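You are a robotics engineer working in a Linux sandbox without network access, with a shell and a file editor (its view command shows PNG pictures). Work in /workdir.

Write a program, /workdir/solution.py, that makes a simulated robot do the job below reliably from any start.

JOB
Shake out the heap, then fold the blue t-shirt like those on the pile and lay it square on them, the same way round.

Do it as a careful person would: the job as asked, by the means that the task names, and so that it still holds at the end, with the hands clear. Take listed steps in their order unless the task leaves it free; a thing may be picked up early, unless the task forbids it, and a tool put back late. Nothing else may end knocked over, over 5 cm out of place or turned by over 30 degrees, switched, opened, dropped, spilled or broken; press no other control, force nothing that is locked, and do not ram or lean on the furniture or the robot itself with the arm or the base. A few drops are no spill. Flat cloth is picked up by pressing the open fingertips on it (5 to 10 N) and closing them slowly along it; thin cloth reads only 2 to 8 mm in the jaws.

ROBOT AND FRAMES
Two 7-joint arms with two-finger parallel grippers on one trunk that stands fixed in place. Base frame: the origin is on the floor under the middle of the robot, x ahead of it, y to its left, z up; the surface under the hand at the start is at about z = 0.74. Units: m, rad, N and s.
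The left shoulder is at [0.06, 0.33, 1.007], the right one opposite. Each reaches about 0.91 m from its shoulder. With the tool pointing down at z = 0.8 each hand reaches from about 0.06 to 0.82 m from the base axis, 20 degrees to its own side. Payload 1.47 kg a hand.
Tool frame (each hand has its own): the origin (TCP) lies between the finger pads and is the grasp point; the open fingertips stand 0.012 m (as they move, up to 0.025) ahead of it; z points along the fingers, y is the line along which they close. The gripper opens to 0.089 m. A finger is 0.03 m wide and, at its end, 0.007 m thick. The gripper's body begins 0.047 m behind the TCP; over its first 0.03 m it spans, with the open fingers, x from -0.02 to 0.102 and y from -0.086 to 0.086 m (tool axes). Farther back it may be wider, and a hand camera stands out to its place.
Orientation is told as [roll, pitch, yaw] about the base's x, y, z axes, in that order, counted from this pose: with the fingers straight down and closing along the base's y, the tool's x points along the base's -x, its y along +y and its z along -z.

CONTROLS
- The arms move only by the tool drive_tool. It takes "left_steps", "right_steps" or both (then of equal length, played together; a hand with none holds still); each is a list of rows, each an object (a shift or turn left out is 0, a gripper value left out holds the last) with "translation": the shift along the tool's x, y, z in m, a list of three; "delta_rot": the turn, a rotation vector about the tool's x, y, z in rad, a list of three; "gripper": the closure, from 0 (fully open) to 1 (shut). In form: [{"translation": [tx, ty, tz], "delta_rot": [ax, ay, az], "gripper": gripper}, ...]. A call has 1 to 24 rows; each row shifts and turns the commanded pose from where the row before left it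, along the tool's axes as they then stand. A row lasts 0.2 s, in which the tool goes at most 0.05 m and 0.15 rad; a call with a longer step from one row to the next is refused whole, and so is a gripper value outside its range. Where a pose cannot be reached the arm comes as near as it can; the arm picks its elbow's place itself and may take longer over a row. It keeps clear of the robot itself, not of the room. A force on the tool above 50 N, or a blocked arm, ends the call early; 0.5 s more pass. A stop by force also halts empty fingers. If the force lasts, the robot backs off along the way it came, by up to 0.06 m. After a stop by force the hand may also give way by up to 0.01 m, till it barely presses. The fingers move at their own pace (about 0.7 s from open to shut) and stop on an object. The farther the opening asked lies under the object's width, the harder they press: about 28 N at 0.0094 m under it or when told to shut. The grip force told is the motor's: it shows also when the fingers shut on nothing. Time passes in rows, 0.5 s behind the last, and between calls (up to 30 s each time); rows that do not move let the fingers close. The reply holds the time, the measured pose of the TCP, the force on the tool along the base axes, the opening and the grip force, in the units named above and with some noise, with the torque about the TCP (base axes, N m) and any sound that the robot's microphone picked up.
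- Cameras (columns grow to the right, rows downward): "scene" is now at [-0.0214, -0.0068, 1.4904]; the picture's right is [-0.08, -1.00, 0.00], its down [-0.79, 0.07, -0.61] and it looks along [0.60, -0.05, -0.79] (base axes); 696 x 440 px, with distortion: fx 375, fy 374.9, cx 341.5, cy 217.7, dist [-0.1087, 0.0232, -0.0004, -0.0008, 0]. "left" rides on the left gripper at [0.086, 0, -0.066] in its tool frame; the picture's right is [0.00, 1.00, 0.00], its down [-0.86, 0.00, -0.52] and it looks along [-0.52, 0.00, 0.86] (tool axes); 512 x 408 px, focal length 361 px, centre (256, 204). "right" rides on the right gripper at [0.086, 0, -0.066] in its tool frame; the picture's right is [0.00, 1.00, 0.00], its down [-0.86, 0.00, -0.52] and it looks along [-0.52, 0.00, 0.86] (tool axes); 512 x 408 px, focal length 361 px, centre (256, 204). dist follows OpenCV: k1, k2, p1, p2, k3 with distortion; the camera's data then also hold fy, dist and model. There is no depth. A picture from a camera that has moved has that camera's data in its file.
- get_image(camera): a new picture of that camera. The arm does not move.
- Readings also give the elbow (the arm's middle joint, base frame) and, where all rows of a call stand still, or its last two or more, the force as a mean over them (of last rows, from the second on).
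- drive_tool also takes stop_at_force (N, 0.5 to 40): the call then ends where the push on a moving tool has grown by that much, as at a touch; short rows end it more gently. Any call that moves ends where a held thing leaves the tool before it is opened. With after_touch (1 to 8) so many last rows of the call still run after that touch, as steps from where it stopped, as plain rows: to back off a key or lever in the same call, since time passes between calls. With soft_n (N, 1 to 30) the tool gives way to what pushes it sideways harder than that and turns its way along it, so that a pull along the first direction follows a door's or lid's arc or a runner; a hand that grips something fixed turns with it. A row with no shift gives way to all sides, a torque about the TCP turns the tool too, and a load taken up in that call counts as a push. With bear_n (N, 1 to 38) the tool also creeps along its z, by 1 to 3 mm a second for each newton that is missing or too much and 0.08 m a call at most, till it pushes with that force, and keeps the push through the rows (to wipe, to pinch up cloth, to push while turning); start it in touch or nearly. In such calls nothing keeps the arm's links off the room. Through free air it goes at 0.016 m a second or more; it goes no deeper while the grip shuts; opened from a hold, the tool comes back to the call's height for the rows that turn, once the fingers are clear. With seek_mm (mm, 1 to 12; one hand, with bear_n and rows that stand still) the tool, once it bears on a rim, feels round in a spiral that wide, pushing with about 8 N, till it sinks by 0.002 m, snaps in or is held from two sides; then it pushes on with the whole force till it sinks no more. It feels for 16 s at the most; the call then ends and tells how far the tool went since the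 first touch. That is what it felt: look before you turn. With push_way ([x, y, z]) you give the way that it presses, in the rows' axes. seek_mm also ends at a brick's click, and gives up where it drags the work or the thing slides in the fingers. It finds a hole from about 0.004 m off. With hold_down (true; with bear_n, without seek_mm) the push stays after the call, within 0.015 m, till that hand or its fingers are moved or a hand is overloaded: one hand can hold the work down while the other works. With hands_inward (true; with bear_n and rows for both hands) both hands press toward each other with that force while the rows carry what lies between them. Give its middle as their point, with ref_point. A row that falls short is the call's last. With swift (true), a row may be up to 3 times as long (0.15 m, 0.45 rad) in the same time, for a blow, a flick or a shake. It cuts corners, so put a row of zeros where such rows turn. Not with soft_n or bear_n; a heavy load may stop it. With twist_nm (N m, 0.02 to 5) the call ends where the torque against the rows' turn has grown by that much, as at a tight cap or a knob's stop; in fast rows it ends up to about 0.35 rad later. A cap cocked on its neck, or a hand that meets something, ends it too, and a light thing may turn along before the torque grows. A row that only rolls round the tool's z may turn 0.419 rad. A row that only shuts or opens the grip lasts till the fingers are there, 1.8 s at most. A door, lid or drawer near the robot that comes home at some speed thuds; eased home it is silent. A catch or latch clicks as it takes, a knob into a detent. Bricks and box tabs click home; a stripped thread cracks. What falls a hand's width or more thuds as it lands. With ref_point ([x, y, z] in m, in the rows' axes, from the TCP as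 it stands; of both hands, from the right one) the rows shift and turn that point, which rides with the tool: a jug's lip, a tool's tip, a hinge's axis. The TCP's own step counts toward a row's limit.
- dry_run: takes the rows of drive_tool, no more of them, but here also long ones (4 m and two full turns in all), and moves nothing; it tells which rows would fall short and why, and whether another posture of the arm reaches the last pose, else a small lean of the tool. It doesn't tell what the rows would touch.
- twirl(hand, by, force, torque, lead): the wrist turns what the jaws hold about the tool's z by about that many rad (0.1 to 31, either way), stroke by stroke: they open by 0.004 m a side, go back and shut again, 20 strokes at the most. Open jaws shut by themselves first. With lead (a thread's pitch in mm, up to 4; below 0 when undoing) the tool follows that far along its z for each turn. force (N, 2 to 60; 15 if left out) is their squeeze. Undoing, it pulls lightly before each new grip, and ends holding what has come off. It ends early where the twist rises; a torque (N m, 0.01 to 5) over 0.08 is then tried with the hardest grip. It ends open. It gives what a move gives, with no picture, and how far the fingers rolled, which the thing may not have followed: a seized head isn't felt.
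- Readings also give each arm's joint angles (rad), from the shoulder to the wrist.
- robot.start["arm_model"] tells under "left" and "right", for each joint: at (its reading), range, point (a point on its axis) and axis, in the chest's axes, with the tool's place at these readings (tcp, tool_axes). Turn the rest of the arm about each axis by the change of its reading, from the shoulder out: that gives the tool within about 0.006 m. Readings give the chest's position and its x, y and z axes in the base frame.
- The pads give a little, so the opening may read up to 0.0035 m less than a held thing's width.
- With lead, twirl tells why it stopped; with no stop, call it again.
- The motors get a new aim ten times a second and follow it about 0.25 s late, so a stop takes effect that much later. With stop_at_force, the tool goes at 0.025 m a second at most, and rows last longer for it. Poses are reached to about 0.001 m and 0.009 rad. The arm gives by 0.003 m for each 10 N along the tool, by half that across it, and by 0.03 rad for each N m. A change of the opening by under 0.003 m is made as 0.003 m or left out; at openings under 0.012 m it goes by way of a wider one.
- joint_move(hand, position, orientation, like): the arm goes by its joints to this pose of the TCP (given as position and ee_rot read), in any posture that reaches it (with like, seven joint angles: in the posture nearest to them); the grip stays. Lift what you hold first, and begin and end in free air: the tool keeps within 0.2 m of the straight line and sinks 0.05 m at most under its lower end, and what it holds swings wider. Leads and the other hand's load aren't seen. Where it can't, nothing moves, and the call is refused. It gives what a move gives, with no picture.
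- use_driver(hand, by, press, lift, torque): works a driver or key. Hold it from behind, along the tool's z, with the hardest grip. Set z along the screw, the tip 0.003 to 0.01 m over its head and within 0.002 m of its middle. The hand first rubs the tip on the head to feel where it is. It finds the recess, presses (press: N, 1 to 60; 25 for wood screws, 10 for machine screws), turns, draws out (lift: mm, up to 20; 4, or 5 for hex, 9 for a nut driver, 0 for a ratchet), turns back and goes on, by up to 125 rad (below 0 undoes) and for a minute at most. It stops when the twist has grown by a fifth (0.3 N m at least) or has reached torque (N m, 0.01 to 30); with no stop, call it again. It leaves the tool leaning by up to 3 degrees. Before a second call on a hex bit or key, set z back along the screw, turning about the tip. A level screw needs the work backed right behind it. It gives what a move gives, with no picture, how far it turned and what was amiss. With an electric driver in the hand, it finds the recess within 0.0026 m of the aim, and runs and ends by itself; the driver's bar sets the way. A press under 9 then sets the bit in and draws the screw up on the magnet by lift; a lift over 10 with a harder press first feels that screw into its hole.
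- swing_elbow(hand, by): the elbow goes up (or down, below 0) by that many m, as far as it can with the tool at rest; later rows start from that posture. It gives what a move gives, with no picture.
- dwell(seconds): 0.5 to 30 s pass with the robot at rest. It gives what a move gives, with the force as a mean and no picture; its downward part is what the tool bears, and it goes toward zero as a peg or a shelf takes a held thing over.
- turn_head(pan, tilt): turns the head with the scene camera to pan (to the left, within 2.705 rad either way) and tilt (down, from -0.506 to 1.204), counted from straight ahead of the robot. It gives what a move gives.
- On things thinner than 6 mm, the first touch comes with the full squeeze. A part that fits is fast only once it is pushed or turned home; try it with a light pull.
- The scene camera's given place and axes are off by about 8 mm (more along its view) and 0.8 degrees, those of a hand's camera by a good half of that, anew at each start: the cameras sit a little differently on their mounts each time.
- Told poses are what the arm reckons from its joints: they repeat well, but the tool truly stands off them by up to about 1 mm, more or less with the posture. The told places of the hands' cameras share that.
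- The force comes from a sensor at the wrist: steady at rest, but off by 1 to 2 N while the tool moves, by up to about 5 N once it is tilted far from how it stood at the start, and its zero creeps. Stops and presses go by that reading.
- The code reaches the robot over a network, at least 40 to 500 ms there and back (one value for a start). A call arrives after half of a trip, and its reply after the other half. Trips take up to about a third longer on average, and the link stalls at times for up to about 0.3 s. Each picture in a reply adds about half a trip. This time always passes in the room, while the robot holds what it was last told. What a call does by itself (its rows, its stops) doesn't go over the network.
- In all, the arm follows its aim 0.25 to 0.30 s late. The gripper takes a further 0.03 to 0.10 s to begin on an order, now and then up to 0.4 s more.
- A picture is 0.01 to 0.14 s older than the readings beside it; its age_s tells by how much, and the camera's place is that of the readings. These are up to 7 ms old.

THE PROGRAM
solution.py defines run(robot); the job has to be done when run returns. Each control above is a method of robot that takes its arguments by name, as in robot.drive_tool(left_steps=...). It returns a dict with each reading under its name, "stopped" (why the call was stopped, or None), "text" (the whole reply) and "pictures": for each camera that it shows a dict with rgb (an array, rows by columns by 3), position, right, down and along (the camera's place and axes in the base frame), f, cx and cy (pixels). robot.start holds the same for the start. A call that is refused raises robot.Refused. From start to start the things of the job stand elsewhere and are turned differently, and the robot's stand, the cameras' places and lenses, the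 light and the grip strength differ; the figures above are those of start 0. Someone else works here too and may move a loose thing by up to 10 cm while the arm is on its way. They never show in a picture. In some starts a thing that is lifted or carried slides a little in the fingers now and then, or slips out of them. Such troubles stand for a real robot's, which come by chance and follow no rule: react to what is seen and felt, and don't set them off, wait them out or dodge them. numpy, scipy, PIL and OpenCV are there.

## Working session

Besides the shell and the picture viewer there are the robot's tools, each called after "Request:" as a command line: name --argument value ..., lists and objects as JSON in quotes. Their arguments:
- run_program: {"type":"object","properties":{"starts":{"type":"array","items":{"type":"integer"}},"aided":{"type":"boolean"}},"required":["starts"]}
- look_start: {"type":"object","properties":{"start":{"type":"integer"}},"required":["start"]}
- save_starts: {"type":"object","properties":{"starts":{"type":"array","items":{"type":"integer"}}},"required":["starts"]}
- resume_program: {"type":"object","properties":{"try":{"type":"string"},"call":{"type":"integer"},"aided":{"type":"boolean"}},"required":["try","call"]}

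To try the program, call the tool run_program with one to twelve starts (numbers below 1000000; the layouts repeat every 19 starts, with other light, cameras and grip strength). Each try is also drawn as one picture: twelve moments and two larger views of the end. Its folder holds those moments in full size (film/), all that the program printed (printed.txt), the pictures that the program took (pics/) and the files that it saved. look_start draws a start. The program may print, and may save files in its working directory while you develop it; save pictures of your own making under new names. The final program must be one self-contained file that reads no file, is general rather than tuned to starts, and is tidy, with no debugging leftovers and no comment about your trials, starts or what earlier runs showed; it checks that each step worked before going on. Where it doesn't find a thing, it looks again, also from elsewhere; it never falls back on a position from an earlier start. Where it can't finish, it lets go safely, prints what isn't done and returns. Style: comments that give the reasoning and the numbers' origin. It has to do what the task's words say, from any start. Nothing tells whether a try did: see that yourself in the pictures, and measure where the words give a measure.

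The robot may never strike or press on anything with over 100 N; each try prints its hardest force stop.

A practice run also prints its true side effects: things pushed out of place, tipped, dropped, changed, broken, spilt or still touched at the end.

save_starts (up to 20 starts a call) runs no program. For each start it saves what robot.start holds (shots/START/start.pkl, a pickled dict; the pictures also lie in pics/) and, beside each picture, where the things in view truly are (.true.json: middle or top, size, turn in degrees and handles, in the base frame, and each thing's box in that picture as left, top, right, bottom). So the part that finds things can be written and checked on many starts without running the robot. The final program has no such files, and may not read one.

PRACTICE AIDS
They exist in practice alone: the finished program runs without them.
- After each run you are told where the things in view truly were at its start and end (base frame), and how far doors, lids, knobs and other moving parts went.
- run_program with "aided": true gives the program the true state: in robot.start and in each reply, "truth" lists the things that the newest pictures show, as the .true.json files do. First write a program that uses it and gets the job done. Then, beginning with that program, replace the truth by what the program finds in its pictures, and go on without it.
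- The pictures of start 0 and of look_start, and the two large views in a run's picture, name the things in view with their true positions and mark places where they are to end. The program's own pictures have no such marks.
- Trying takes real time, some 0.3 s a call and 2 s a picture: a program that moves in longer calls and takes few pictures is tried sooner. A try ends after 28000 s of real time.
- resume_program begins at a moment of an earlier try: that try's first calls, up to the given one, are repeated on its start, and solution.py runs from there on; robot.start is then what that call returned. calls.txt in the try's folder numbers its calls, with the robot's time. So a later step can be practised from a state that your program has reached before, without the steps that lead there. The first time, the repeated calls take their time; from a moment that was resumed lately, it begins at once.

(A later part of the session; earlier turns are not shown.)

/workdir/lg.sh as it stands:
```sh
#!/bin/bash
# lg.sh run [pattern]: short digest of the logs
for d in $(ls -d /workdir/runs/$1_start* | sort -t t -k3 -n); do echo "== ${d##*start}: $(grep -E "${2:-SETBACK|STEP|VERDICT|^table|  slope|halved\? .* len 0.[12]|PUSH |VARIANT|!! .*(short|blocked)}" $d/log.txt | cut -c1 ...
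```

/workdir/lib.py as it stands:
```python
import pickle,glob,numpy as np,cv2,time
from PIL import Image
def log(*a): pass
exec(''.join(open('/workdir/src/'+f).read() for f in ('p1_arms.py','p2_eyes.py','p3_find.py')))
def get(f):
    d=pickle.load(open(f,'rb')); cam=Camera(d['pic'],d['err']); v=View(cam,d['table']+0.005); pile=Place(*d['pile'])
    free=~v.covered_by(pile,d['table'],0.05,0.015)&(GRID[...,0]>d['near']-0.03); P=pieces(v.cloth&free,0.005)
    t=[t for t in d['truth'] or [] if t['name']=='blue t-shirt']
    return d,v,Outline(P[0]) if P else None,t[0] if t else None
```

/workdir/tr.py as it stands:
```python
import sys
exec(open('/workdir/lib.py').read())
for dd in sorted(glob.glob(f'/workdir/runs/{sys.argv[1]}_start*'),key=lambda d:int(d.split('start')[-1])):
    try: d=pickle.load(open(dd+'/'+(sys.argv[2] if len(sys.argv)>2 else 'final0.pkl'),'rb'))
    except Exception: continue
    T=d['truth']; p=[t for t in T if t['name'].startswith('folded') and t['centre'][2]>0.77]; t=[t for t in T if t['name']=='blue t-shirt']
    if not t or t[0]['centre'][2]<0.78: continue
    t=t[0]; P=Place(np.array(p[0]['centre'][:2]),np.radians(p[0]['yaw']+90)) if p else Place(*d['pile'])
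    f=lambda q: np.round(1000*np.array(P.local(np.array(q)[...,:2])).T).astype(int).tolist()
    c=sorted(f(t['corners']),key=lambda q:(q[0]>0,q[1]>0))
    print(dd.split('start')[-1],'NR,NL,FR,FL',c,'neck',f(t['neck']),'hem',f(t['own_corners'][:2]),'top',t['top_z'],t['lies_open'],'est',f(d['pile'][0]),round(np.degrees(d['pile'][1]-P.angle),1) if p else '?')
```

Request:
run_program --starts '[38,39,40,42,44,45,49,50,52,53,54,55]' --aided true

```text
start 38: the program ran to its end; ended at 228 s after 88 calls; force stops 0; side effects: none; picture: runs/030_start38/film.png
truly, at the start (base frame, m): blue t-shirt middle [0.54, -0.007, 0.775], its own corners (two of the hem, then the upper outer ends) [[0.538, -0.072, 0.741], [0.515, -0.007, 0.741], [0.593, 0.087, 0.741], [0.585, -0.001, 0.741]], the middle of its top edge [0.567, -0.002, 0.816], 17% lying open; folded blue t-shirt middle [0.559, -0.37, 0.78], turned -113.0 degrees; folded blue t-shirt middle [0.57, -0.367, 0.759], turned -115.0 degrees; shirt board middle [0.566, -0.37, 0.744], turned -114.0 degrees
truly, at the end (base frame, m): blue t-shirt middle [0.545, -0.367, 0.807], its own corners (two of the hem, then the upper outer ends) [[0.647, -0.352, 0.798], [0.627, -0.413, 0.792], [0.571, -0.336, 0.791], [0.559, -0.387, 0.802]], the middle of its top edge [0.657, -0.426, 0.8], 26% lying open; folded blue t-shirt middle [0.56, -0.37, 0.78], turned -113.0 degrees; folded blue t-shirt middle [0.57, -0.367, 0.759], turned -115.0 degrees; shirt board middle [0.566, -0.37, 0.744], turned -114.0 degrees
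Done: the shirt lies folded on the pile.

start 39: the program ran to its end; ended at 207 s after 91 calls; force stops 0; side effects: none; picture: runs/030_start39/film.png
truly, at the start (base frame, m): blue t-shirt middle [0.546, 0.014, 0.775], its own corners (two of the hem, then the upper outer ends) [[0.593, -0.032, 0.741], [0.529, -0.004, 0.741], [0.512, 0.116, 0.741], [0.572, 0.051, 0.741]], the middle of its top edge [0.56, 0.037, 0.816], 17% lying open; folded blue t-shirt middle [0.45, -0.347, 0.78], turned -102.0 degrees; folded blue t-shirt middle [0.46, -0.35, 0.759], turned -104.0 degrees; shirt board middle [0.456, -0.346, 0.744], turned -103.0 degrees
truly, at the end (base frame, m): blue t-shirt middle [0.432, -0.348, 0.805], its own corners (two of the hem, then the upper outer ends) [[0.55, -0.325, 0.792], [0.518, -0.366, 0.792], [0.448, -0.316, 0.797], [0.453, -0.379, 0.804]], the middle of its top edge [0.554, -0.383, 0.792], 27% lying open; folded blue t-shirt middle [0.45, -0.347, 0.78], turned -102.0 degrees; folded blue t-shirt middle [0.46, -0.35, 0.759], turned -104.0 degrees; shirt board middle [0.456, -0.346, 0.744], turned -103.0 degrees
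Done: the shirt lies folded on the pile.

start 40: the program ran to its end; ended at 266 s after 96 calls; force stops 0; side effects: none; picture: runs/030_start40/film.png
truly, at the start (base frame, m): blue t-shirt middle [0.643, -0.052, 0.775], its own corners (two of the hem, then the upper outer ends) [[0.673, -0.11, 0.741], [0.621, -0.063, 0.741], [0.643, 0.056, 0.741], [0.679, -0.024, 0.741]], the middle of its top edge [0.663, -0.034, 0.816], 17% lying open; folded blue t-shirt middle [0.552, -0.362, 0.78], turned -90.0 degrees; folded blue t-shirt middle [0.561, -0.359, 0.759], turned -93.0 degrees
truly, at the end (base frame, m): blue t-shirt middle [0.533, -0.368, 0.804], its own corners (two of the hem, then the upper outer ends) [[0.63, -0.328, 0.792], [0.612, -0.386, 0.792], [0.534, -0.333, 0.791], [0.563, -0.374, 0.806]], the middle of its top edge [0.666, -0.367, 0.792], 30% lying open; folded blue t-shirt middle [0.553, -0.361, 0.78], turned -89.0 degrees; folded blue t-shirt middle [0.562, -0.357, 0.759], turned -91.0 degrees; shirt board middle [0.559, -0.358, 0.744], turned -90.0 degrees
Done: the shirt lies folded on the pile.

start 42: the program ran to its end; ended at 196 s after 88 calls; force stops 0; side effects: none; picture: runs/030_start42/film.png
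truly, at the start (base frame, m): blue t-shirt middle [0.413, -0.01, 0.775], its own corners (two of the hem, then the upper outer ends) [[0.43, -0.073, 0.741], [0.39, -0.016, 0.741], [0.437, 0.096, 0.741], [0.455, 0.009, 0.741]], the middle of its top edge [0.437, 0.003, 0.816], 17% lying open; folded blue t-shirt middle [0.431, -0.336, 0.78], turned -97.0 degrees; folded blue t-shirt middle [0.44, -0.339, 0.759], turned -99.0 degrees; shirt board middle [0.436, -0.334, 0.744], turned -98.0 degrees
truly, at the end (base frame, m): blue t-shirt middle [0.415, -0.341, 0.804], its own corners (two of the hem, then the upper outer ends) [[0.527, -0.318, 0.792], [0.51, -0.36, 0.792], [0.441, -0.299, 0.791], [0.426, -0.363, 0.808]], the middle of its top edge [0.543, -0.35, 0.794], 28% lying open; folded blue t-shirt middle [0.431, -0.336, 0.78], turned -97.0 degrees; folded blue t-shirt middle [0.44, -0.339, 0.759], turned -99.0 degrees; shirt board middle [0.436, -0.334, 0.744], turned -98.0 degrees
Done: the shirt lies folded on the pile.

start 44: the program ran to its end; ended at 266 s after 99 calls; force stops 0; side effects: none; picture: runs/030_start44/film.png
truly, at the start (base frame, m): blue t-shirt middle [0.549, -0.273, 0.775], its own corners (two of the hem, then the upper outer ends) [[0.574, -0.333, 0.741], [0.526, -0.283, 0.741], [0.558, -0.166, 0.741], [0.587, -0.249, 0.741]], the middle of its top edge [0.571, -0.257, 0.816], 17% lying open; folded blue t-shirt middle [0.437, -0.57, 0.78], turned -94.0 degrees; folded blue t-shirt middle [0.447, -0.57, 0.759], turned -97.0 degrees; shirt board middle [0.443, -0.567, 0.744], turned -95.0 degrees
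truly, at the end (base frame, m): blue t-shirt middle [0.431, -0.574, 0.805], its own corners (two of the hem, then the upper outer ends) [[0.545, -0.534, 0.792], [0.525, -0.586, 0.792], [0.453, -0.534, 0.791], [0.443, -0.608, 0.808]], the middle of its top edge [0.557, -0.578, 0.792], 27% lying open; folded blue t-shirt middle [0.44, -0.569, 0.78], turned -93.0 degrees; folded blue t-shirt middle [0.449, -0.569, 0.759], turned -96.0 degrees; shirt board middle [0.445, -0.567, 0.744], turned -95.0 degrees
Done: the shirt lies folded on the pile.

start 45: the program ran to its end; ended at 240 s after 101 calls; force stops 0; side effects: none; picture: runs/030_start45/film.png
truly, at the start (base frame, m): blue t-shirt middle [0.651, -0.083, 0.775], its own corners (two of the hem, then the upper outer ends) [[0.672, -0.144, 0.741], [0.628, -0.091, 0.741], [0.666, 0.024, 0.741], [0.691, -0.061, 0.741]], the middle of its top edge [0.674, -0.068, 0.816], 17% lying open; folded blue t-shirt middle [0.544, -0.357, 0.78], turned -85.0 degrees; folded blue t-shirt middle [0.556, -0.349, 0.759], turned -88.0 degrees; shirt board middle [0.549, -0.354, 0.744], turned -87.0 degrees
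truly, at the end (base frame, m): blue t-shirt middle [0.53, -0.358, 0.804], its own corners (two of the hem, then the upper outer ends) [[0.626, -0.308, 0.792], [0.613, -0.36, 0.792], [0.544, -0.311, 0.792], [0.564, -0.368, 0.81]], the middle of its top edge [0.662, -0.344, 0.792], 29% lying open; folded blue t-shirt middle [0.546, -0.35, 0.78], turned -83.0 degrees; folded blue t-shirt middle [0.558, -0.341, 0.759], turned -86.0 degrees; shirt board middle [0.551, -0.347, 0.744], turned -85.0 degrees
Done: the shirt lies folded on the pile.

start 49: the program ran to its end; ended at 247 s after 100 calls; force stops 0; side effects: none; picture: runs/030_start49/film.png
truly, at the start (base frame, m): blue t-shirt middle [0.535, -0.099, 0.775], its own corners (two of the hem, then the upper outer ends) [[0.557, -0.16, 0.741], [0.512, -0.107, 0.741], [0.55, 0.008, 0.741], [0.575, -0.077, 0.741]], the middle of its top edge [0.558, -0.084, 0.816], 17% lying open; folded blue t-shirt middle [0.469, -0.439, 0.78], turned -72.0 degrees; folded blue t-shirt middle [0.478, -0.426, 0.759], turned -74.0 degrees; shirt board middle [0.474, -0.435, 0.744], turned -73.0 degrees
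truly, at the end (base frame, m): blue t-shirt middle [0.463, -0.447, 0.803], its own corners (two of the hem, then the upper outer ends) [[0.55, -0.371, 0.792], [0.562, -0.436, 0.793], [0.464, -0.401, 0.791], [0.503, -0.461, 0.796]], the middle of its top edge [0.585, -0.407, 0.791], 28% lying open; folded blue t-shirt middle [0.473, -0.44, 0.78], turned -70.0 degrees; folded blue t-shirt middle [0.481, -0.428, 0.759], turned -72.0 degrees; shirt board middle [0.477, -0.436, 0.744], turned -71.0 degrees
Done: the shirt lies folded on the pile.

start 50: the program ran to its end; ended at 230 s after 87 calls; force stops 0; side effects: none; picture: runs/030_start50/film.png
truly, at the start (base frame, m): blue t-shirt middle [0.584, 0.042, 0.775], its own corners (two of the hem, then the upper outer ends) [[0.619, -0.013, 0.741], [0.563, 0.028, 0.741], [0.574, 0.149, 0.741], [0.617, 0.072, 0.741]], the middle of its top edge [0.603, 0.061, 0.816], 17% lying open; folded blue t-shirt middle [0.514, -0.293, 0.78], turned -71.0 degrees; folded blue t-shirt middle [0.523, -0.281, 0.759], turned -73.0 degrees; shirt board middle [0.519, -0.289, 0.744], turned -72.0 degrees
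truly, at the end (base frame, m): blue t-shirt middle [0.508, -0.308, 0.804], its own corners (two of the hem, then the upper outer ends) [[0.582, -0.227, 0.792], [0.586, -0.285, 0.795], [0.504, -0.261, 0.791], [0.557, -0.319, 0.807]], the middle of its top edge [0.631, -0.262, 0.792], 29% lying open; folded blue t-shirt middle [0.514, -0.293, 0.78], turned -71.0 degrees
Done: the shirt lies folded on the pile.

start 52: the program ran to its end; ended at 205 s after 90 calls; force stops 0; side effects: none; picture: runs/030_start52/film.png
truly, at the start (base frame, m): blue t-shirt middle [0.563, 0.158, 0.775], its own corners (two of the hem, then the upper outer ends) [[0.583, 0.096, 0.741], [0.54, 0.15, 0.741], [0.582, 0.264, 0.741], [0.604, 0.179, 0.741]], the middle of its top edge [0.587, 0.172, 0.816], 17% lying open; folded blue t-shirt middle [0.47, -0.216, 0.78], turned -100.0 degrees; folded blue t-shirt middle [0.479, -0.22, 0.759], turned -102.0 degrees; shirt board middle [0.475, -0.214, 0.744], turned -101.0 degrees
truly, at the end (base frame, m): blue t-shirt middle [0.461, -0.216, 0.806], its own corners (two of the hem, then the upper outer ends) [[0.58, -0.185, 0.792], [0.552, -0.232, 0.792], [0.468, -0.175, 0.791], [0.481, -0.245, 0.808]], the middle of its top edge [0.582, -0.245, 0.792], 27% lying open
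Done: the shirt lies folded on the pile.

start 53: the program ran to its end; ended at 241 s after 97 calls; force stops 0; side effects: none; picture: runs/030_start53/film.png
truly, at the start (base frame, m): blue t-shirt middle [0.572, -0.01, 0.775], its own corners (two of the hem, then the upper outer ends) [[0.598, -0.069, 0.741], [0.549, -0.02, 0.741], [0.577, 0.098, 0.741], [0.609, 0.016, 0.741]], the middle of its top edge [0.593, 0.007, 0.816], 17% lying open; folded blue t-shirt middle [0.474, -0.378, 0.78], turned -67.0 degrees; folded blue t-shirt middle [0.482, -0.368, 0.759], turned -70.0 degrees; shirt board middle [0.478, -0.373, 0.744], turned -68.0 degrees
truly, at the end (base frame, m): blue t-shirt middle [0.47, -0.383, 0.806], its own corners (two of the hem, then the upper outer ends) [[0.553, -0.298, 0.792], [0.566, -0.348, 0.792], [0.459, -0.33, 0.791], [0.502, -0.402, 0.809]], the middle of its top edge [0.582, -0.337, 0.797], 26% lying open; folded blue t-shirt middle [0.476, -0.376, 0.78], turned -65.0 degrees; folded blue t-shirt middle [0.484, -0.367, 0.759], turned -68.0 degrees; shirt board middle [0.48, -0.371, 0.744], turned -66.0 degrees
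Done: the shirt lies folded on the pile.

start 54: the program ran to its end; ended at 236 s after 88 calls; force stops 0; side effects: none; picture: runs/030_start54/film.png
truly, at the start (base frame, m): blue t-shirt middle [0.533, 0.03, 0.775], its own corners (two of the hem, then the upper outer ends) [[0.569, -0.024, 0.741], [0.512, 0.016, 0.741], [0.519, 0.137, 0.741], [0.565, 0.062, 0.741]], the middle of its top edge [0.551, 0.051, 0.816], 17% lying open; folded blue t-shirt middle [0.381, -0.335, 0.78], turned -90.0 degrees; folded blue t-shirt middle [0.39, -0.331, 0.759], turned -93.0 degrees; shirt board middle [0.387, -0.332, 0.744], turned -91.0 degrees
truly, at the end (base frame, m): blue t-shirt middle [0.373, -0.34, 0.804], its own corners (two of the hem, then the upper outer ends) [[0.485, -0.308, 0.792], [0.467, -0.348, 0.792], [0.389, -0.302, 0.791], [0.396, -0.381, 0.802]], the middle of its top edge [0.499, -0.332, 0.793], 27% lying open; folded blue t-shirt middle [0.381, -0.335, 0.78], turned -90.0 degrees; folded blue t-shirt middle [0.39, -0.331, 0.759], turned -93.0 degrees; shirt board middle [0.387, -0.332, 0.744], turned -91.0 degrees
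Done: the shirt lies folded on the pile.

start 55: the program ran to its end; ended at 222 s after 91 calls; force stops 0; side effects: none; picture: runs/030_start55/film.png
truly, at the start (base frame, m): blue t-shirt middle [0.639, 0.185, 0.775], its own corners (two of the hem, then the upper outer ends) [[0.653, 0.121, 0.741], [0.615, 0.179, 0.741], [0.666, 0.289, 0.741], [0.681, 0.202, 0.741]], the middle of its top edge [0.663, 0.197, 0.816], 17% lying open; folded blue t-shirt middle [0.579, -0.185, 0.78], turned -75.0 degrees; folded blue t-shirt middle [0.59, -0.172, 0.759], turned -78.0 degrees; shirt board middle [0.584, -0.181, 0.744], turned -77.0 degrees
truly, at the end (base frame, m): blue t-shirt middle [0.564, -0.199, 0.803], its own corners (two of the hem, then the upper outer ends) [[0.663, -0.119, 0.792], [0.642, -0.197, 0.792], [0.579, -0.167, 0.793], [0.596, -0.213, 0.804]], the middle of its top edge [0.691, -0.158, 0.792], 30% lying open
Done: the shirt lies folded on the pile.
```

```bash
cd /workdir; ./lg.sh 030 | sed 's/STEP //g; s/rough [0-9.]* //g'; python3 tr.py 030; python3 fin.py 030
```

```text
== 38: table 0.7402 [0.66 0.39 0.77]|draw_out|spread_by_hem|slope -0.7 offset 0.003|fold_in_half|halved? slope 1.1 crease -0.05 len 0.247 ang -88.1|fold_onto_pile|VERDICT None|
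== 39: table 0.7398 [0.66 0.39 0.77]|draw_out|spread_by_hem|slope -0.2 offset 0.003|fold_in_half|halved? slope -0.2 crease -0.053 len 0.247 ang -90.5|fold_onto_pile|VERDICT None|
== 40: table 0.7407 [0.66 0.36 0.77]|draw_out|spread_by_hem|slope -0.2 offset 0.002|fold_in_half|halved? slope -0.8 crease -0.056 len 0.251 ang -90.4|PUSH 0.01|fold_onto_pile|halved? slope -0.9 crease -0.057 len 0.251 ang -90.4|fold_onto_pile|VERDICT None|
== 42: table 0.7399 [0.66 0.38 0.77]|draw_out|spread_by_hem|slope -1.1 offset 0.006|fold_in_half|halved? slope -0.2 crease -0.053 len 0.247 ang -90.0|fold_onto_pile|VERDICT None|
== 44: table 0.7398 [0.62 0.16 0.77]|draw_out|spread_by_hem|slope 0.3 offset 0.002|fold_in_half|halved? slope -0.4 crease -0.053 len 0.248 ang -90.1|PUSH 0.17|fold_onto_pile|halved? slope -0.4 crease -0.052 len 0.248 ang -90.1|fold_onto_pile|VERDICT None|
== 45: table 0.7404 [0.66 0.36 0.77]|draw_out|spread_by_hem|slope -1.2 offset 0.003|fold_in_half|halved? slope -0.7 crease -0.058 len 0.253 ang -89.5|PUSH 0.02|fold_onto_pile|halved? slope -0.5 crease -0.058 len 0.253 ang -89.5|fold_onto_pile|VERDICT None|
== 49: table 0.74 [0.66 0.32 0.77]|draw_out|spread_by_hem|slope -1.4 offset 0.004|fold_in_half|halved? slope -1.8 crease -0.054 len 0.25 ang -90.2|PUSH 0.1|fold_onto_pile|halved? slope -1.8 crease -0.054 len 0.25 ang -90.2|fold_onto_pile|VERDICT None|
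== 50: table 0.7401 [0.64 0.46 0.77]|draw_out|spread_by_hem|slope -0.3 offset 0.003|fold_in_half|halved? slope -0.3 crease -0.057 len 0.249 ang -90.4|fold_onto_pile|VERDICT None|
== 52: table 0.7404 [0.62 0.55 0.77]|draw_out|spread_by_hem|slope -0.1 offset -0.002|fold_in_half|halved? slope 0.6 crease -0.051 len 0.248 ang -88.2|fold_onto_pile|VERDICT None|
== 53: table 0.7407 [0.66 0.39 0.77]|draw_out|spread_by_hem|slope -0.7 offset 0.006|fold_in_half|halved? slope 0.3 crease -0.048 len 0.244 ang -91.3|PUSH 0.05|fold_onto_pile|halved? slope 0.3 crease -0.048 len 0.244 ang -91.3|fold_onto_pile|VERDICT None|
== 54: table 0.7403 [0.65 0.43 0.77]|draw_out|spread_by_hem|slope -0.5 offset 0.005|fold_in_half|halved? slope 0.2 crease -0.052 len 0.247 ang -89.4|fold_onto_pile|VERDICT None|
== 55: table 0.74 [0.62 0.55 0.77]|draw_out|spread_by_hem|slope -1.8 offset 0.004|fold_in_half|halved? slope 1.3 crease -0.055 len 0.249 ang -87.1|fold_onto_pile|VERDICT None|
38 NR,NL,FR,FL [[-99, -99], [-120, 94], [96, -99], [87, 97]] neck [111, -14] hem [[73, 51], [78, -13]] top 0.852 0.26 est [-3, -4] -0.0
39 NR,NL,FR,FL [[-123, -94], [-128, 79], [90, -115], [98, 95]] neck [109, -14] hem [[93, 42], [70, -4]] top 0.844 0.27 est [0, -2] 0.3
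40 NR,NL,FR,FL [[-126, -126], [-124, 89], [97, -101], [103, 94]] neck [113, -8] hem [[78, 32], [59, -26]] top 0.836 0.3 est [-3, -2] -1.3
42 NR,NL,FR,FL [[-100, -124], [-132, 84], [100, -105], [96, 92]] neck [113, 0] hem [[93, 30], [81, -14]] top 0.84 0.28 est [0, -1] -0.4
44 NR,NL,FR,FL [[-89, -108], [-117, 89], [104, -107], [103, 95]] neck [117, -3] hem [[103, 40], [86, -13]] top 0.847 0.27 est [-1, 2] -1.4
45 NR,NL,FR,FL [[-100, -124], [-133, 75], [97, -111], [98, 106]] neck [116, -8] hem [[85, 32], [65, -18]] top 0.84 0.29 est [-4, -3] -1.9
49 NR,NL,FR,FL [[-122, -82], [-126, 84], [101, -109], [101, 106]] neck [117, -7] hem [[96, 39], [85, -27]] top 0.848 0.28 est [-2, -1] -1.4
50 NR,NL,FR,FL [[-106, -114], [-123, 82], [108, -110], [107, 89]] neck [121, -9] hem [[86, 40], [71, -16]] top 0.836 0.29 est [2, -4] 0.0
52 NR,NL,FR,FL [[-91, -97], [-108, 98], [100, -102], [107, 96]] neck [115, -9] hem [[103, 50], [84, -2]] top 0.845 0.27 est [-1, -2] -0.4
53 NR,NL,FR,FL [[-86, -91], [-115, 89], [96, -110], [103, 92]] neck [113, -9] hem [[103, 38], [93, -13]] top 0.853 0.26 est [1, 0] -1.3
54 NR,NL,FR,FL [[-99, -114], [-123, 81], [99, -109], [110, 91]] neck [118, 3] hem [[104, 27], [86, -13]] top 0.847 0.27 est [1, 0] -0.4
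55 NR,NL,FR,FL [[-119, -128], [-125, 82], [97, -107], [100, 90]] neck [115, -3] hem [[98, 42], [58, -28]] top 0.834 0.3 est [0, -3] -0.6
```

View /workdir/pics/s.png

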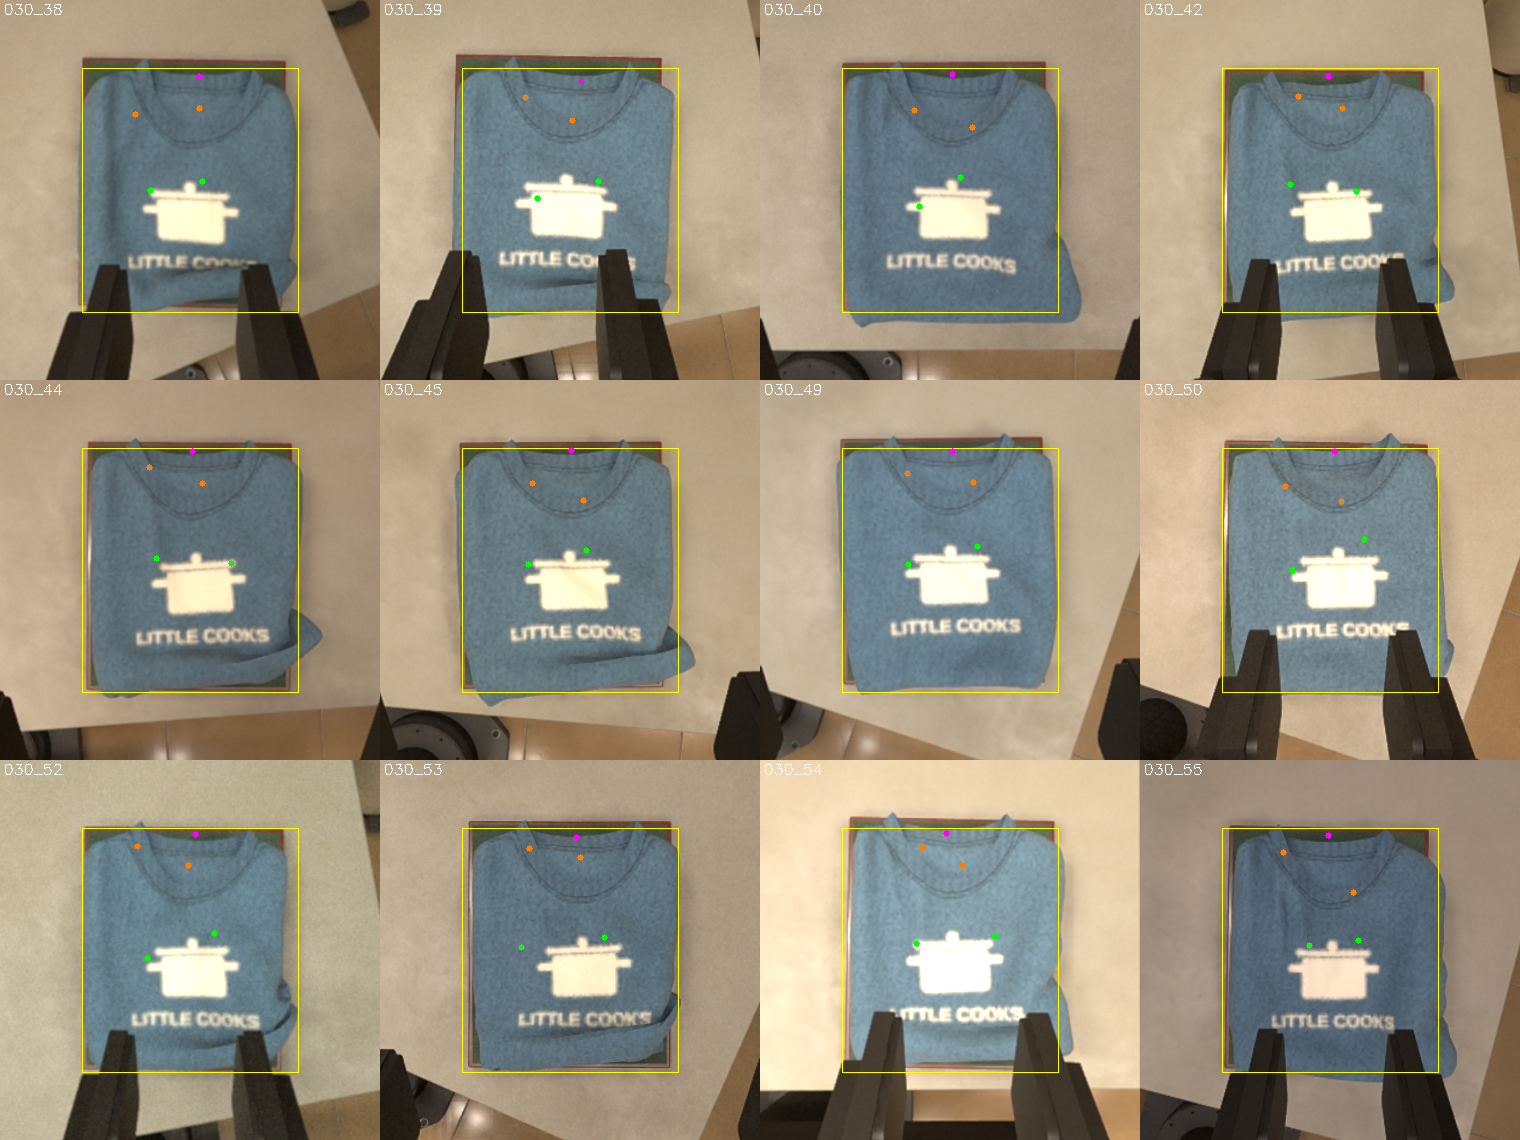

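```bash
cd /workdir; ls; cat b.sh; cat src/p1_arms.py src/p2_eyes.py
```

```text
__pycache__
b.sh
crop.py
e1.py
e10.py
e11.py
e12.py
e13.py
e14.py
e15.py
e16.py
e17.py
e18.py
e19.py
e2.py
e20.py
e21.py
e22.py
e3.py
e4.py
e5.py
e6.py
e7.py
e8.py
e9.py
ed.py
fin.py
geo.py
heaps.py
last.sh
lg.sh
lib.py
lib0.py
lib1.py
mk.sh
ov.py
pics
runs
sheet.py
shots
solution.py
src
src_029
st.py
start0
t1.py
t2.py
t3.py
t4.py
t5.py
t6.py
t7.py
t8.py
tr.py
v2.py
zoom.py
#!/bin/bash
# b.sh parts... : join the parts and the dev hooks into solution.py
cd /workdir/src; cat "$@" dev.py > ../solution.py; python3 -m py_compile ../solution.py
"""Shake out a heaped t-shirt, fold it like those on the pile and lay it square on them."""
from collections import namedtuple
from contextlib import suppress
from itertools import combinations

import cv2
import numpy as np
from scipy import ndimage
from scipy.optimize import least_squares
from scipy.spatial.transform import Rotation

HANDS = ("left", "right")
SIDE = {"left": 1, "right": -1}
SHOULDER = {hand: np.array([0.06, 0.33 * side, 1.007]) for hand, side in SIDE.items()}
QUARTER = np.pi / 2


class Setback(Exception):
    """A step did not come out as it should; the job goes on from a new look."""


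def heading(angle):
    return np.array([np.cos(angle), np.sin(angle)])


def bearing(vector):
    return np.arctan2(vector[1], vector[0])


def unit(vector):
    return vector / max(np.linalg.norm(vector), 1e-9)


def wrap(angle, period=2 * np.pi):
    return (angle + period / 2) % period - period / 2


# ------------------------------------------------------------------------------- arms

TIP = 0.025          # the shut fingertips stand this far ahead of the TCP
JAWS = 0.089         # widest opening
# From the arm model: the wrist's centre lies 0.247 m behind the TCP and 0.076 m off its
# axis, and comes at most 0.649 m from the shoulder. Poses are planned well short of that.
EASY_STRETCH, FULL_STRETCH = 0.62, 0.642
ROLL = 2.8           # the last joint turns 3.05 rad either way
DOWN = np.diag([1.0, -1.0, -1.0])         # fingers down, closing along y, camera on the far side
READ_ZERO = np.diag([-1.0, 1.0, -1.0])    # the pose from which the robot counts its angles


class Pose(namedtuple("Pose", "tip turn lean grip", defaults=((0.0, 0.0), None))):
    """Place of the fingertips, turn about the vertical, and the way and angle they lean."""

    @property
    def axes(self):
        tilt = Rotation.from_rotvec([self.lean[1], -self.lean[0], 0])
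        return (tilt * Rotation.from_euler("z", self.turn)).as_matrix() @ DOWN

    @property
    def tcp(self):
        return self.tip - TIP * self.axes[:, 2]

    def shifted(self, x=0.0, y=0.0, z=0.0):
        return self._replace(tip=self.tip + np.array([x, y, z]))

    def drawn_back(self, way):
        return self._replace(tip=self.tip - way * self.axes[:, 2])

    def opened(self, width):
        return self._replace(grip=1 - width / JAWS)

    def toward(self, goal, share):
        mixed = (a + share * np.subtract(b, a) for a, b in zip(self[:3], goal[:3]))
        return Pose(*mixed, goal.grip)


def azimuth(hand, point):
    return bearing(point[:2] - SHOULDER[hand][:2])


def stretch(hand, pose):
    """How far from the shoulder the wrist must be for this pose."""
    along = pose.axes[:, 2]
    arm = pose.tip - (TIP + 0.247) * along - SHOULDER[hand]
    return np.hypot(arm @ along, np.linalg.norm(np.cross(arm, along)) - 0.076)


def reaching(hand, xy, z, turn=None):
    """A pose with the fingertips there, leaning away from the shoulder no more than it must."""
    tip = np.array([xy[0], xy[1], z])
    away = azimuth(hand, tip)
    poses = []
    for tilt in np.arange(0, 1.6, 0.04):
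        poses.append(Pose(tip, away if turn is None else turn, tilt * heading(away)))
        if stretch(hand, poses[-1]) < EASY_STRETCH:
            return poses[-1]
    return min(poses, key=lambda pose: stretch(hand, pose))


def touching(hand, xy, z, turn, freedom=0.0):
    """A pose with both fingertips on the level z, as near to this turn as the reach allows.

    It may lean only about the line of closing, and little to the side of the hand's camera.
    Gives None if there is no such pose.
    """
    options = [(abs(change) + 0.4 * abs(tilt), turn + change, tilt)
               for change in np.linspace(-freedom, freedom, 1 + 2 * int(freedom / 0.15))
               for tilt in np.arange(-5, 16) * 0.08]
    for _, own_turn, tilt in sorted(options):
        # A leaning finger touches with the rounded corner of its end, 0.0115 m off its middle.
        tip = np.array([xy[0], xy[1], z + 0.0115 * np.sin(abs(tilt))])
        pose = Pose(tip, own_turn, tilt * heading(own_turn))
        if stretch(hand, pose) < EASY_STRETCH and abs(own_turn - azimuth(hand, tip)) < ROLL:
            return pose
    return None


class Arms:
    """Moves the hands through poses; drive_tool's rows count from the last commanded pose."""

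    def __init__(self, robot):
        self.robot = robot
        self.reading = dict(robot.start)
        self.pose = {hand: self.measured(hand) for hand in HANDS}

    def call(self, control, **arguments):
        try:
            reply = getattr(self.robot, control)(**arguments)
        except self.robot.Refused as refusal:
            raise Setback(f"{control} was refused: {refusal}") from refusal
        self.reading.update(reply)
        return reply

    def measured(self, hand):
        axes = Rotation.from_euler("xyz", self.reading[hand + "_ee_rot"]).as_matrix() @ READ_ZERO
        tip = np.array(self.reading[hand + "_position"]) + TIP * axes[:, 2]
        lean = np.arccos(np.clip(-axes[2, 2], -1, 1)) * unit(axes[:2, 2])
        turn = bearing((Pose(tip, 0.0, lean).axes @ DOWN).T @ axes[:, 0])
        # The last joint tells by which way round the hand has come to this turn.
        rough = azimuth(hand, tip) + SIDE[hand] * self.reading[hand + "_joint angles"][6]
        return Pose(tip, rough + wrap(turn - rough), lean)

    def push(self, hand):
        return self.reading[hand + "_contact_force"][2]

    def width(self, hand):
        return self.reading[hand + "_grip_width"]

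    def move(self, *stations, step=0.048, **options):
        """Go through stations, each a dict of hand: pose. Tells whether a touch ended the way."""
        paths = {hand: [self.pose[hand]] for hand in stations[0]}
        swing = 0.42 if options.get("swift") else 0.14
        for station in stations:
            count = 1
            for hand, goal in station.items():
                start = paths[hand][-1]
                angle = abs(goal.turn - start.turn) + np.linalg.norm(np.subtract(goal.lean, start.lean))
                way = np.linalg.norm(goal.tip - start.tip) + TIP * angle
                count = max(count, int(np.ceil(way / step)), int(np.ceil(angle / swing)))
            for hand, goal in station.items():
                start = paths[hand][-1]
                paths[hand] += [start.toward(goal, (k + 1) / count) for k in range(count)]
        for first in range(0, len(next(iter(paths.values()))) - 1, 24):
            parts = {hand: path[first:first + 25] for hand, path in paths.items()}
            rows = {hand + "_steps": list(map(self.row, part, part[1:])) for hand, part in parts.items()}
            reply = self.call("drive_tool", **rows, **options)
            actual = {hand: self.measured(hand) for hand in parts}
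            miss = max(np.linalg.norm(actual[hand].tip - parts[hand][-1].tip) for hand in parts)
            log_move(self, parts, actual, reply)  #dev
            if reply["stopped"] or miss > 0.015:
                self.pose.update(actual)
                if "stop_at_force" in options and "as much as was asked" in reply["text"]:
                    return True
                raise Setback(reply["stopped"] or "a hand fell short of its goal")
            self.pose.update({hand: part[-1]._replace(grip=None) for hand, part in parts.items()})
        return False

    @staticmethod
    def row(start, goal):
        row = {"translation": (start.axes.T @ (goal.tcp - start.tcp)).tolist(),
               "delta_rot": Rotation.from_matrix(start.axes.T @ goal.axes).as_rotvec().tolist()}
        if goal.grip is not None:
            row["gripper"] = float(goal.grip)
        return row

    def park(self, hands=HANDS):
        """Take the hands out of the head camera's view and back to the plain elbow-up posture."""
        goals = {hand: Pose(np.array([0.46, 0.58 * SIDE[hand], 1.08]), 0.56 * SIDE[hand]).opened(JAWS)
                 for hand in hands}
        for hand, goal in goals.items():
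            angles = Rotation.from_matrix(goal.axes @ READ_ZERO).as_euler("xyz")
            self.call("joint_move", hand=hand, position=goal.tcp.tolist(), orientation=angles.tolist(),
                      like=[-0.56, -0.1, 0, 1.8, 0, 1.45, 0])
            self.pose[hand] = self.measured(hand)
            log('   park', hand, self.reading['clock'], self.reading[hand + '_joint angles'])  #dev


# ------------------------------------------------------------------------------- seeing

CELL = 0.0025                          # a cell of the top view, about one pixel on the table
ORIGIN = np.array([0.12, -0.95])       # the top view covers all that the hands can reach
GRID = ORIGIN + CELL * np.stack(np.mgrid[:420, :780], axis=-1)


class Camera:
    """A picture with its camera; the mount's error is a shift and a turn in the camera's axes."""

    def __init__(self, picture, error=np.zeros(6)):
        self.picture = picture
        axes = np.array([picture["right"], picture["down"], picture["along"]], float).T
        self.place = np.array(picture["position"]) + axes @ error[:3]
        self.axes = axes @ Rotation.from_rotvec(error[3:]).as_matrix()

    def project(self, points):
        picture = self.picture
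        x, y, z = np.moveaxis((points - self.place) @ self.axes, -1, 0)
        x, y = x / z, y / z
        k1, k2, p1, p2, k3 = picture.get("dist", np.zeros(5))
        r2 = x * x + y * y
        scale = 1 + r2 * (k1 + r2 * (k2 + r2 * k3))
        u = x * scale + 2 * p1 * x * y + p2 * (r2 + 2 * x * x)
        v = y * scale + 2 * p2 * x * y + p1 * (r2 + 2 * y * y)
        return np.stack([picture["f"] * u + picture["cx"],
                         picture.get("fy", picture["f"]) * v + picture["cy"]], axis=-1)

    def sample(self, points):
        pixels = self.project(points).astype(np.float32)
        return cv2.remap(self.picture["rgb"].astype(np.float32), pixels, None, cv2.INTER_LINEAR)

    def top_view(self, z):
        """The picture as it would look from above if all of it lay at the height z."""
        return self.sample(np.dstack([GRID, np.full(GRID.shape[:2], z)]))

    def find_fingertips(self, pose):
        """The pixel where the shut black fingertips show, sought 20 px around where they should."""
        zoom, half, search = 4, 22, 20
        centre = np.round(self.project(pose.tip))

        def outline(length):
            box = np.array([[x, y, z] for x in (-0.015, 0.015) for y in (-0.0075, 0.0075) for z in (-length, 0)])
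            pixels = (self.project(pose.tip + box @ pose.axes.T) - centre + half + 0.5) * zoom - 0.5
            canvas = np.zeros(((2 * half + 1) * zoom,) * 2, np.uint8)
            return cv2.fillConvexPoly(canvas, cv2.convexHull(np.round(pixels).astype(np.int32)), 1) > 0

        inside = outline(0.015)
        around = (ndimage.distance_transform_edt(~inside) < 2.5 * zoom) & ~outline(0.06)
        kernel = (around / around.sum() - inside / inside.sum()).astype(np.float32)
        light = self.picture["rgb"].max(axis=2).astype(np.float32)
        patch = cv2.getRectSubPix(light, (2 * (half + search) + 1,) * 2, tuple(centre))
        patch = cv2.resize(patch, None, fx=zoom, fy=zoom, interpolation=cv2.INTER_CUBIC)
        # Capped, so that the bright print or table counts no more than blue cloth.
        patch = np.minimum(patch, np.float32(np.median(patch)))
        score = cv2.GaussianBlur(cv2.matchTemplate(patch, kernel, cv2.TM_CCORR), (0, 0), zoom / 2)
        return self.project(pose.tip) + np.array(cv2.minMaxLoc(score)[3]) / zoom - search


def mount_error(sightings):
    """The camera's error that explains (picture, point, pixel) sightings best, and the misses in px."""
    spread = np.array([0.008] * 3 + [np.radians(0.8)] * 3)      # as the robot's data sheet gives it

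    def misses(error):
        return np.array([Camera(picture, error).project(point) - pixel for picture, point, pixel in sightings])

    fit = least_squares(lambda scaled: np.r_[misses(scaled * spread).ravel() / 0.5, scaled / 2],
                        np.zeros(6), loss="soft_l1")
    return fit.x * spread, np.linalg.norm(misses(fit.x * spread), axis=1)
```

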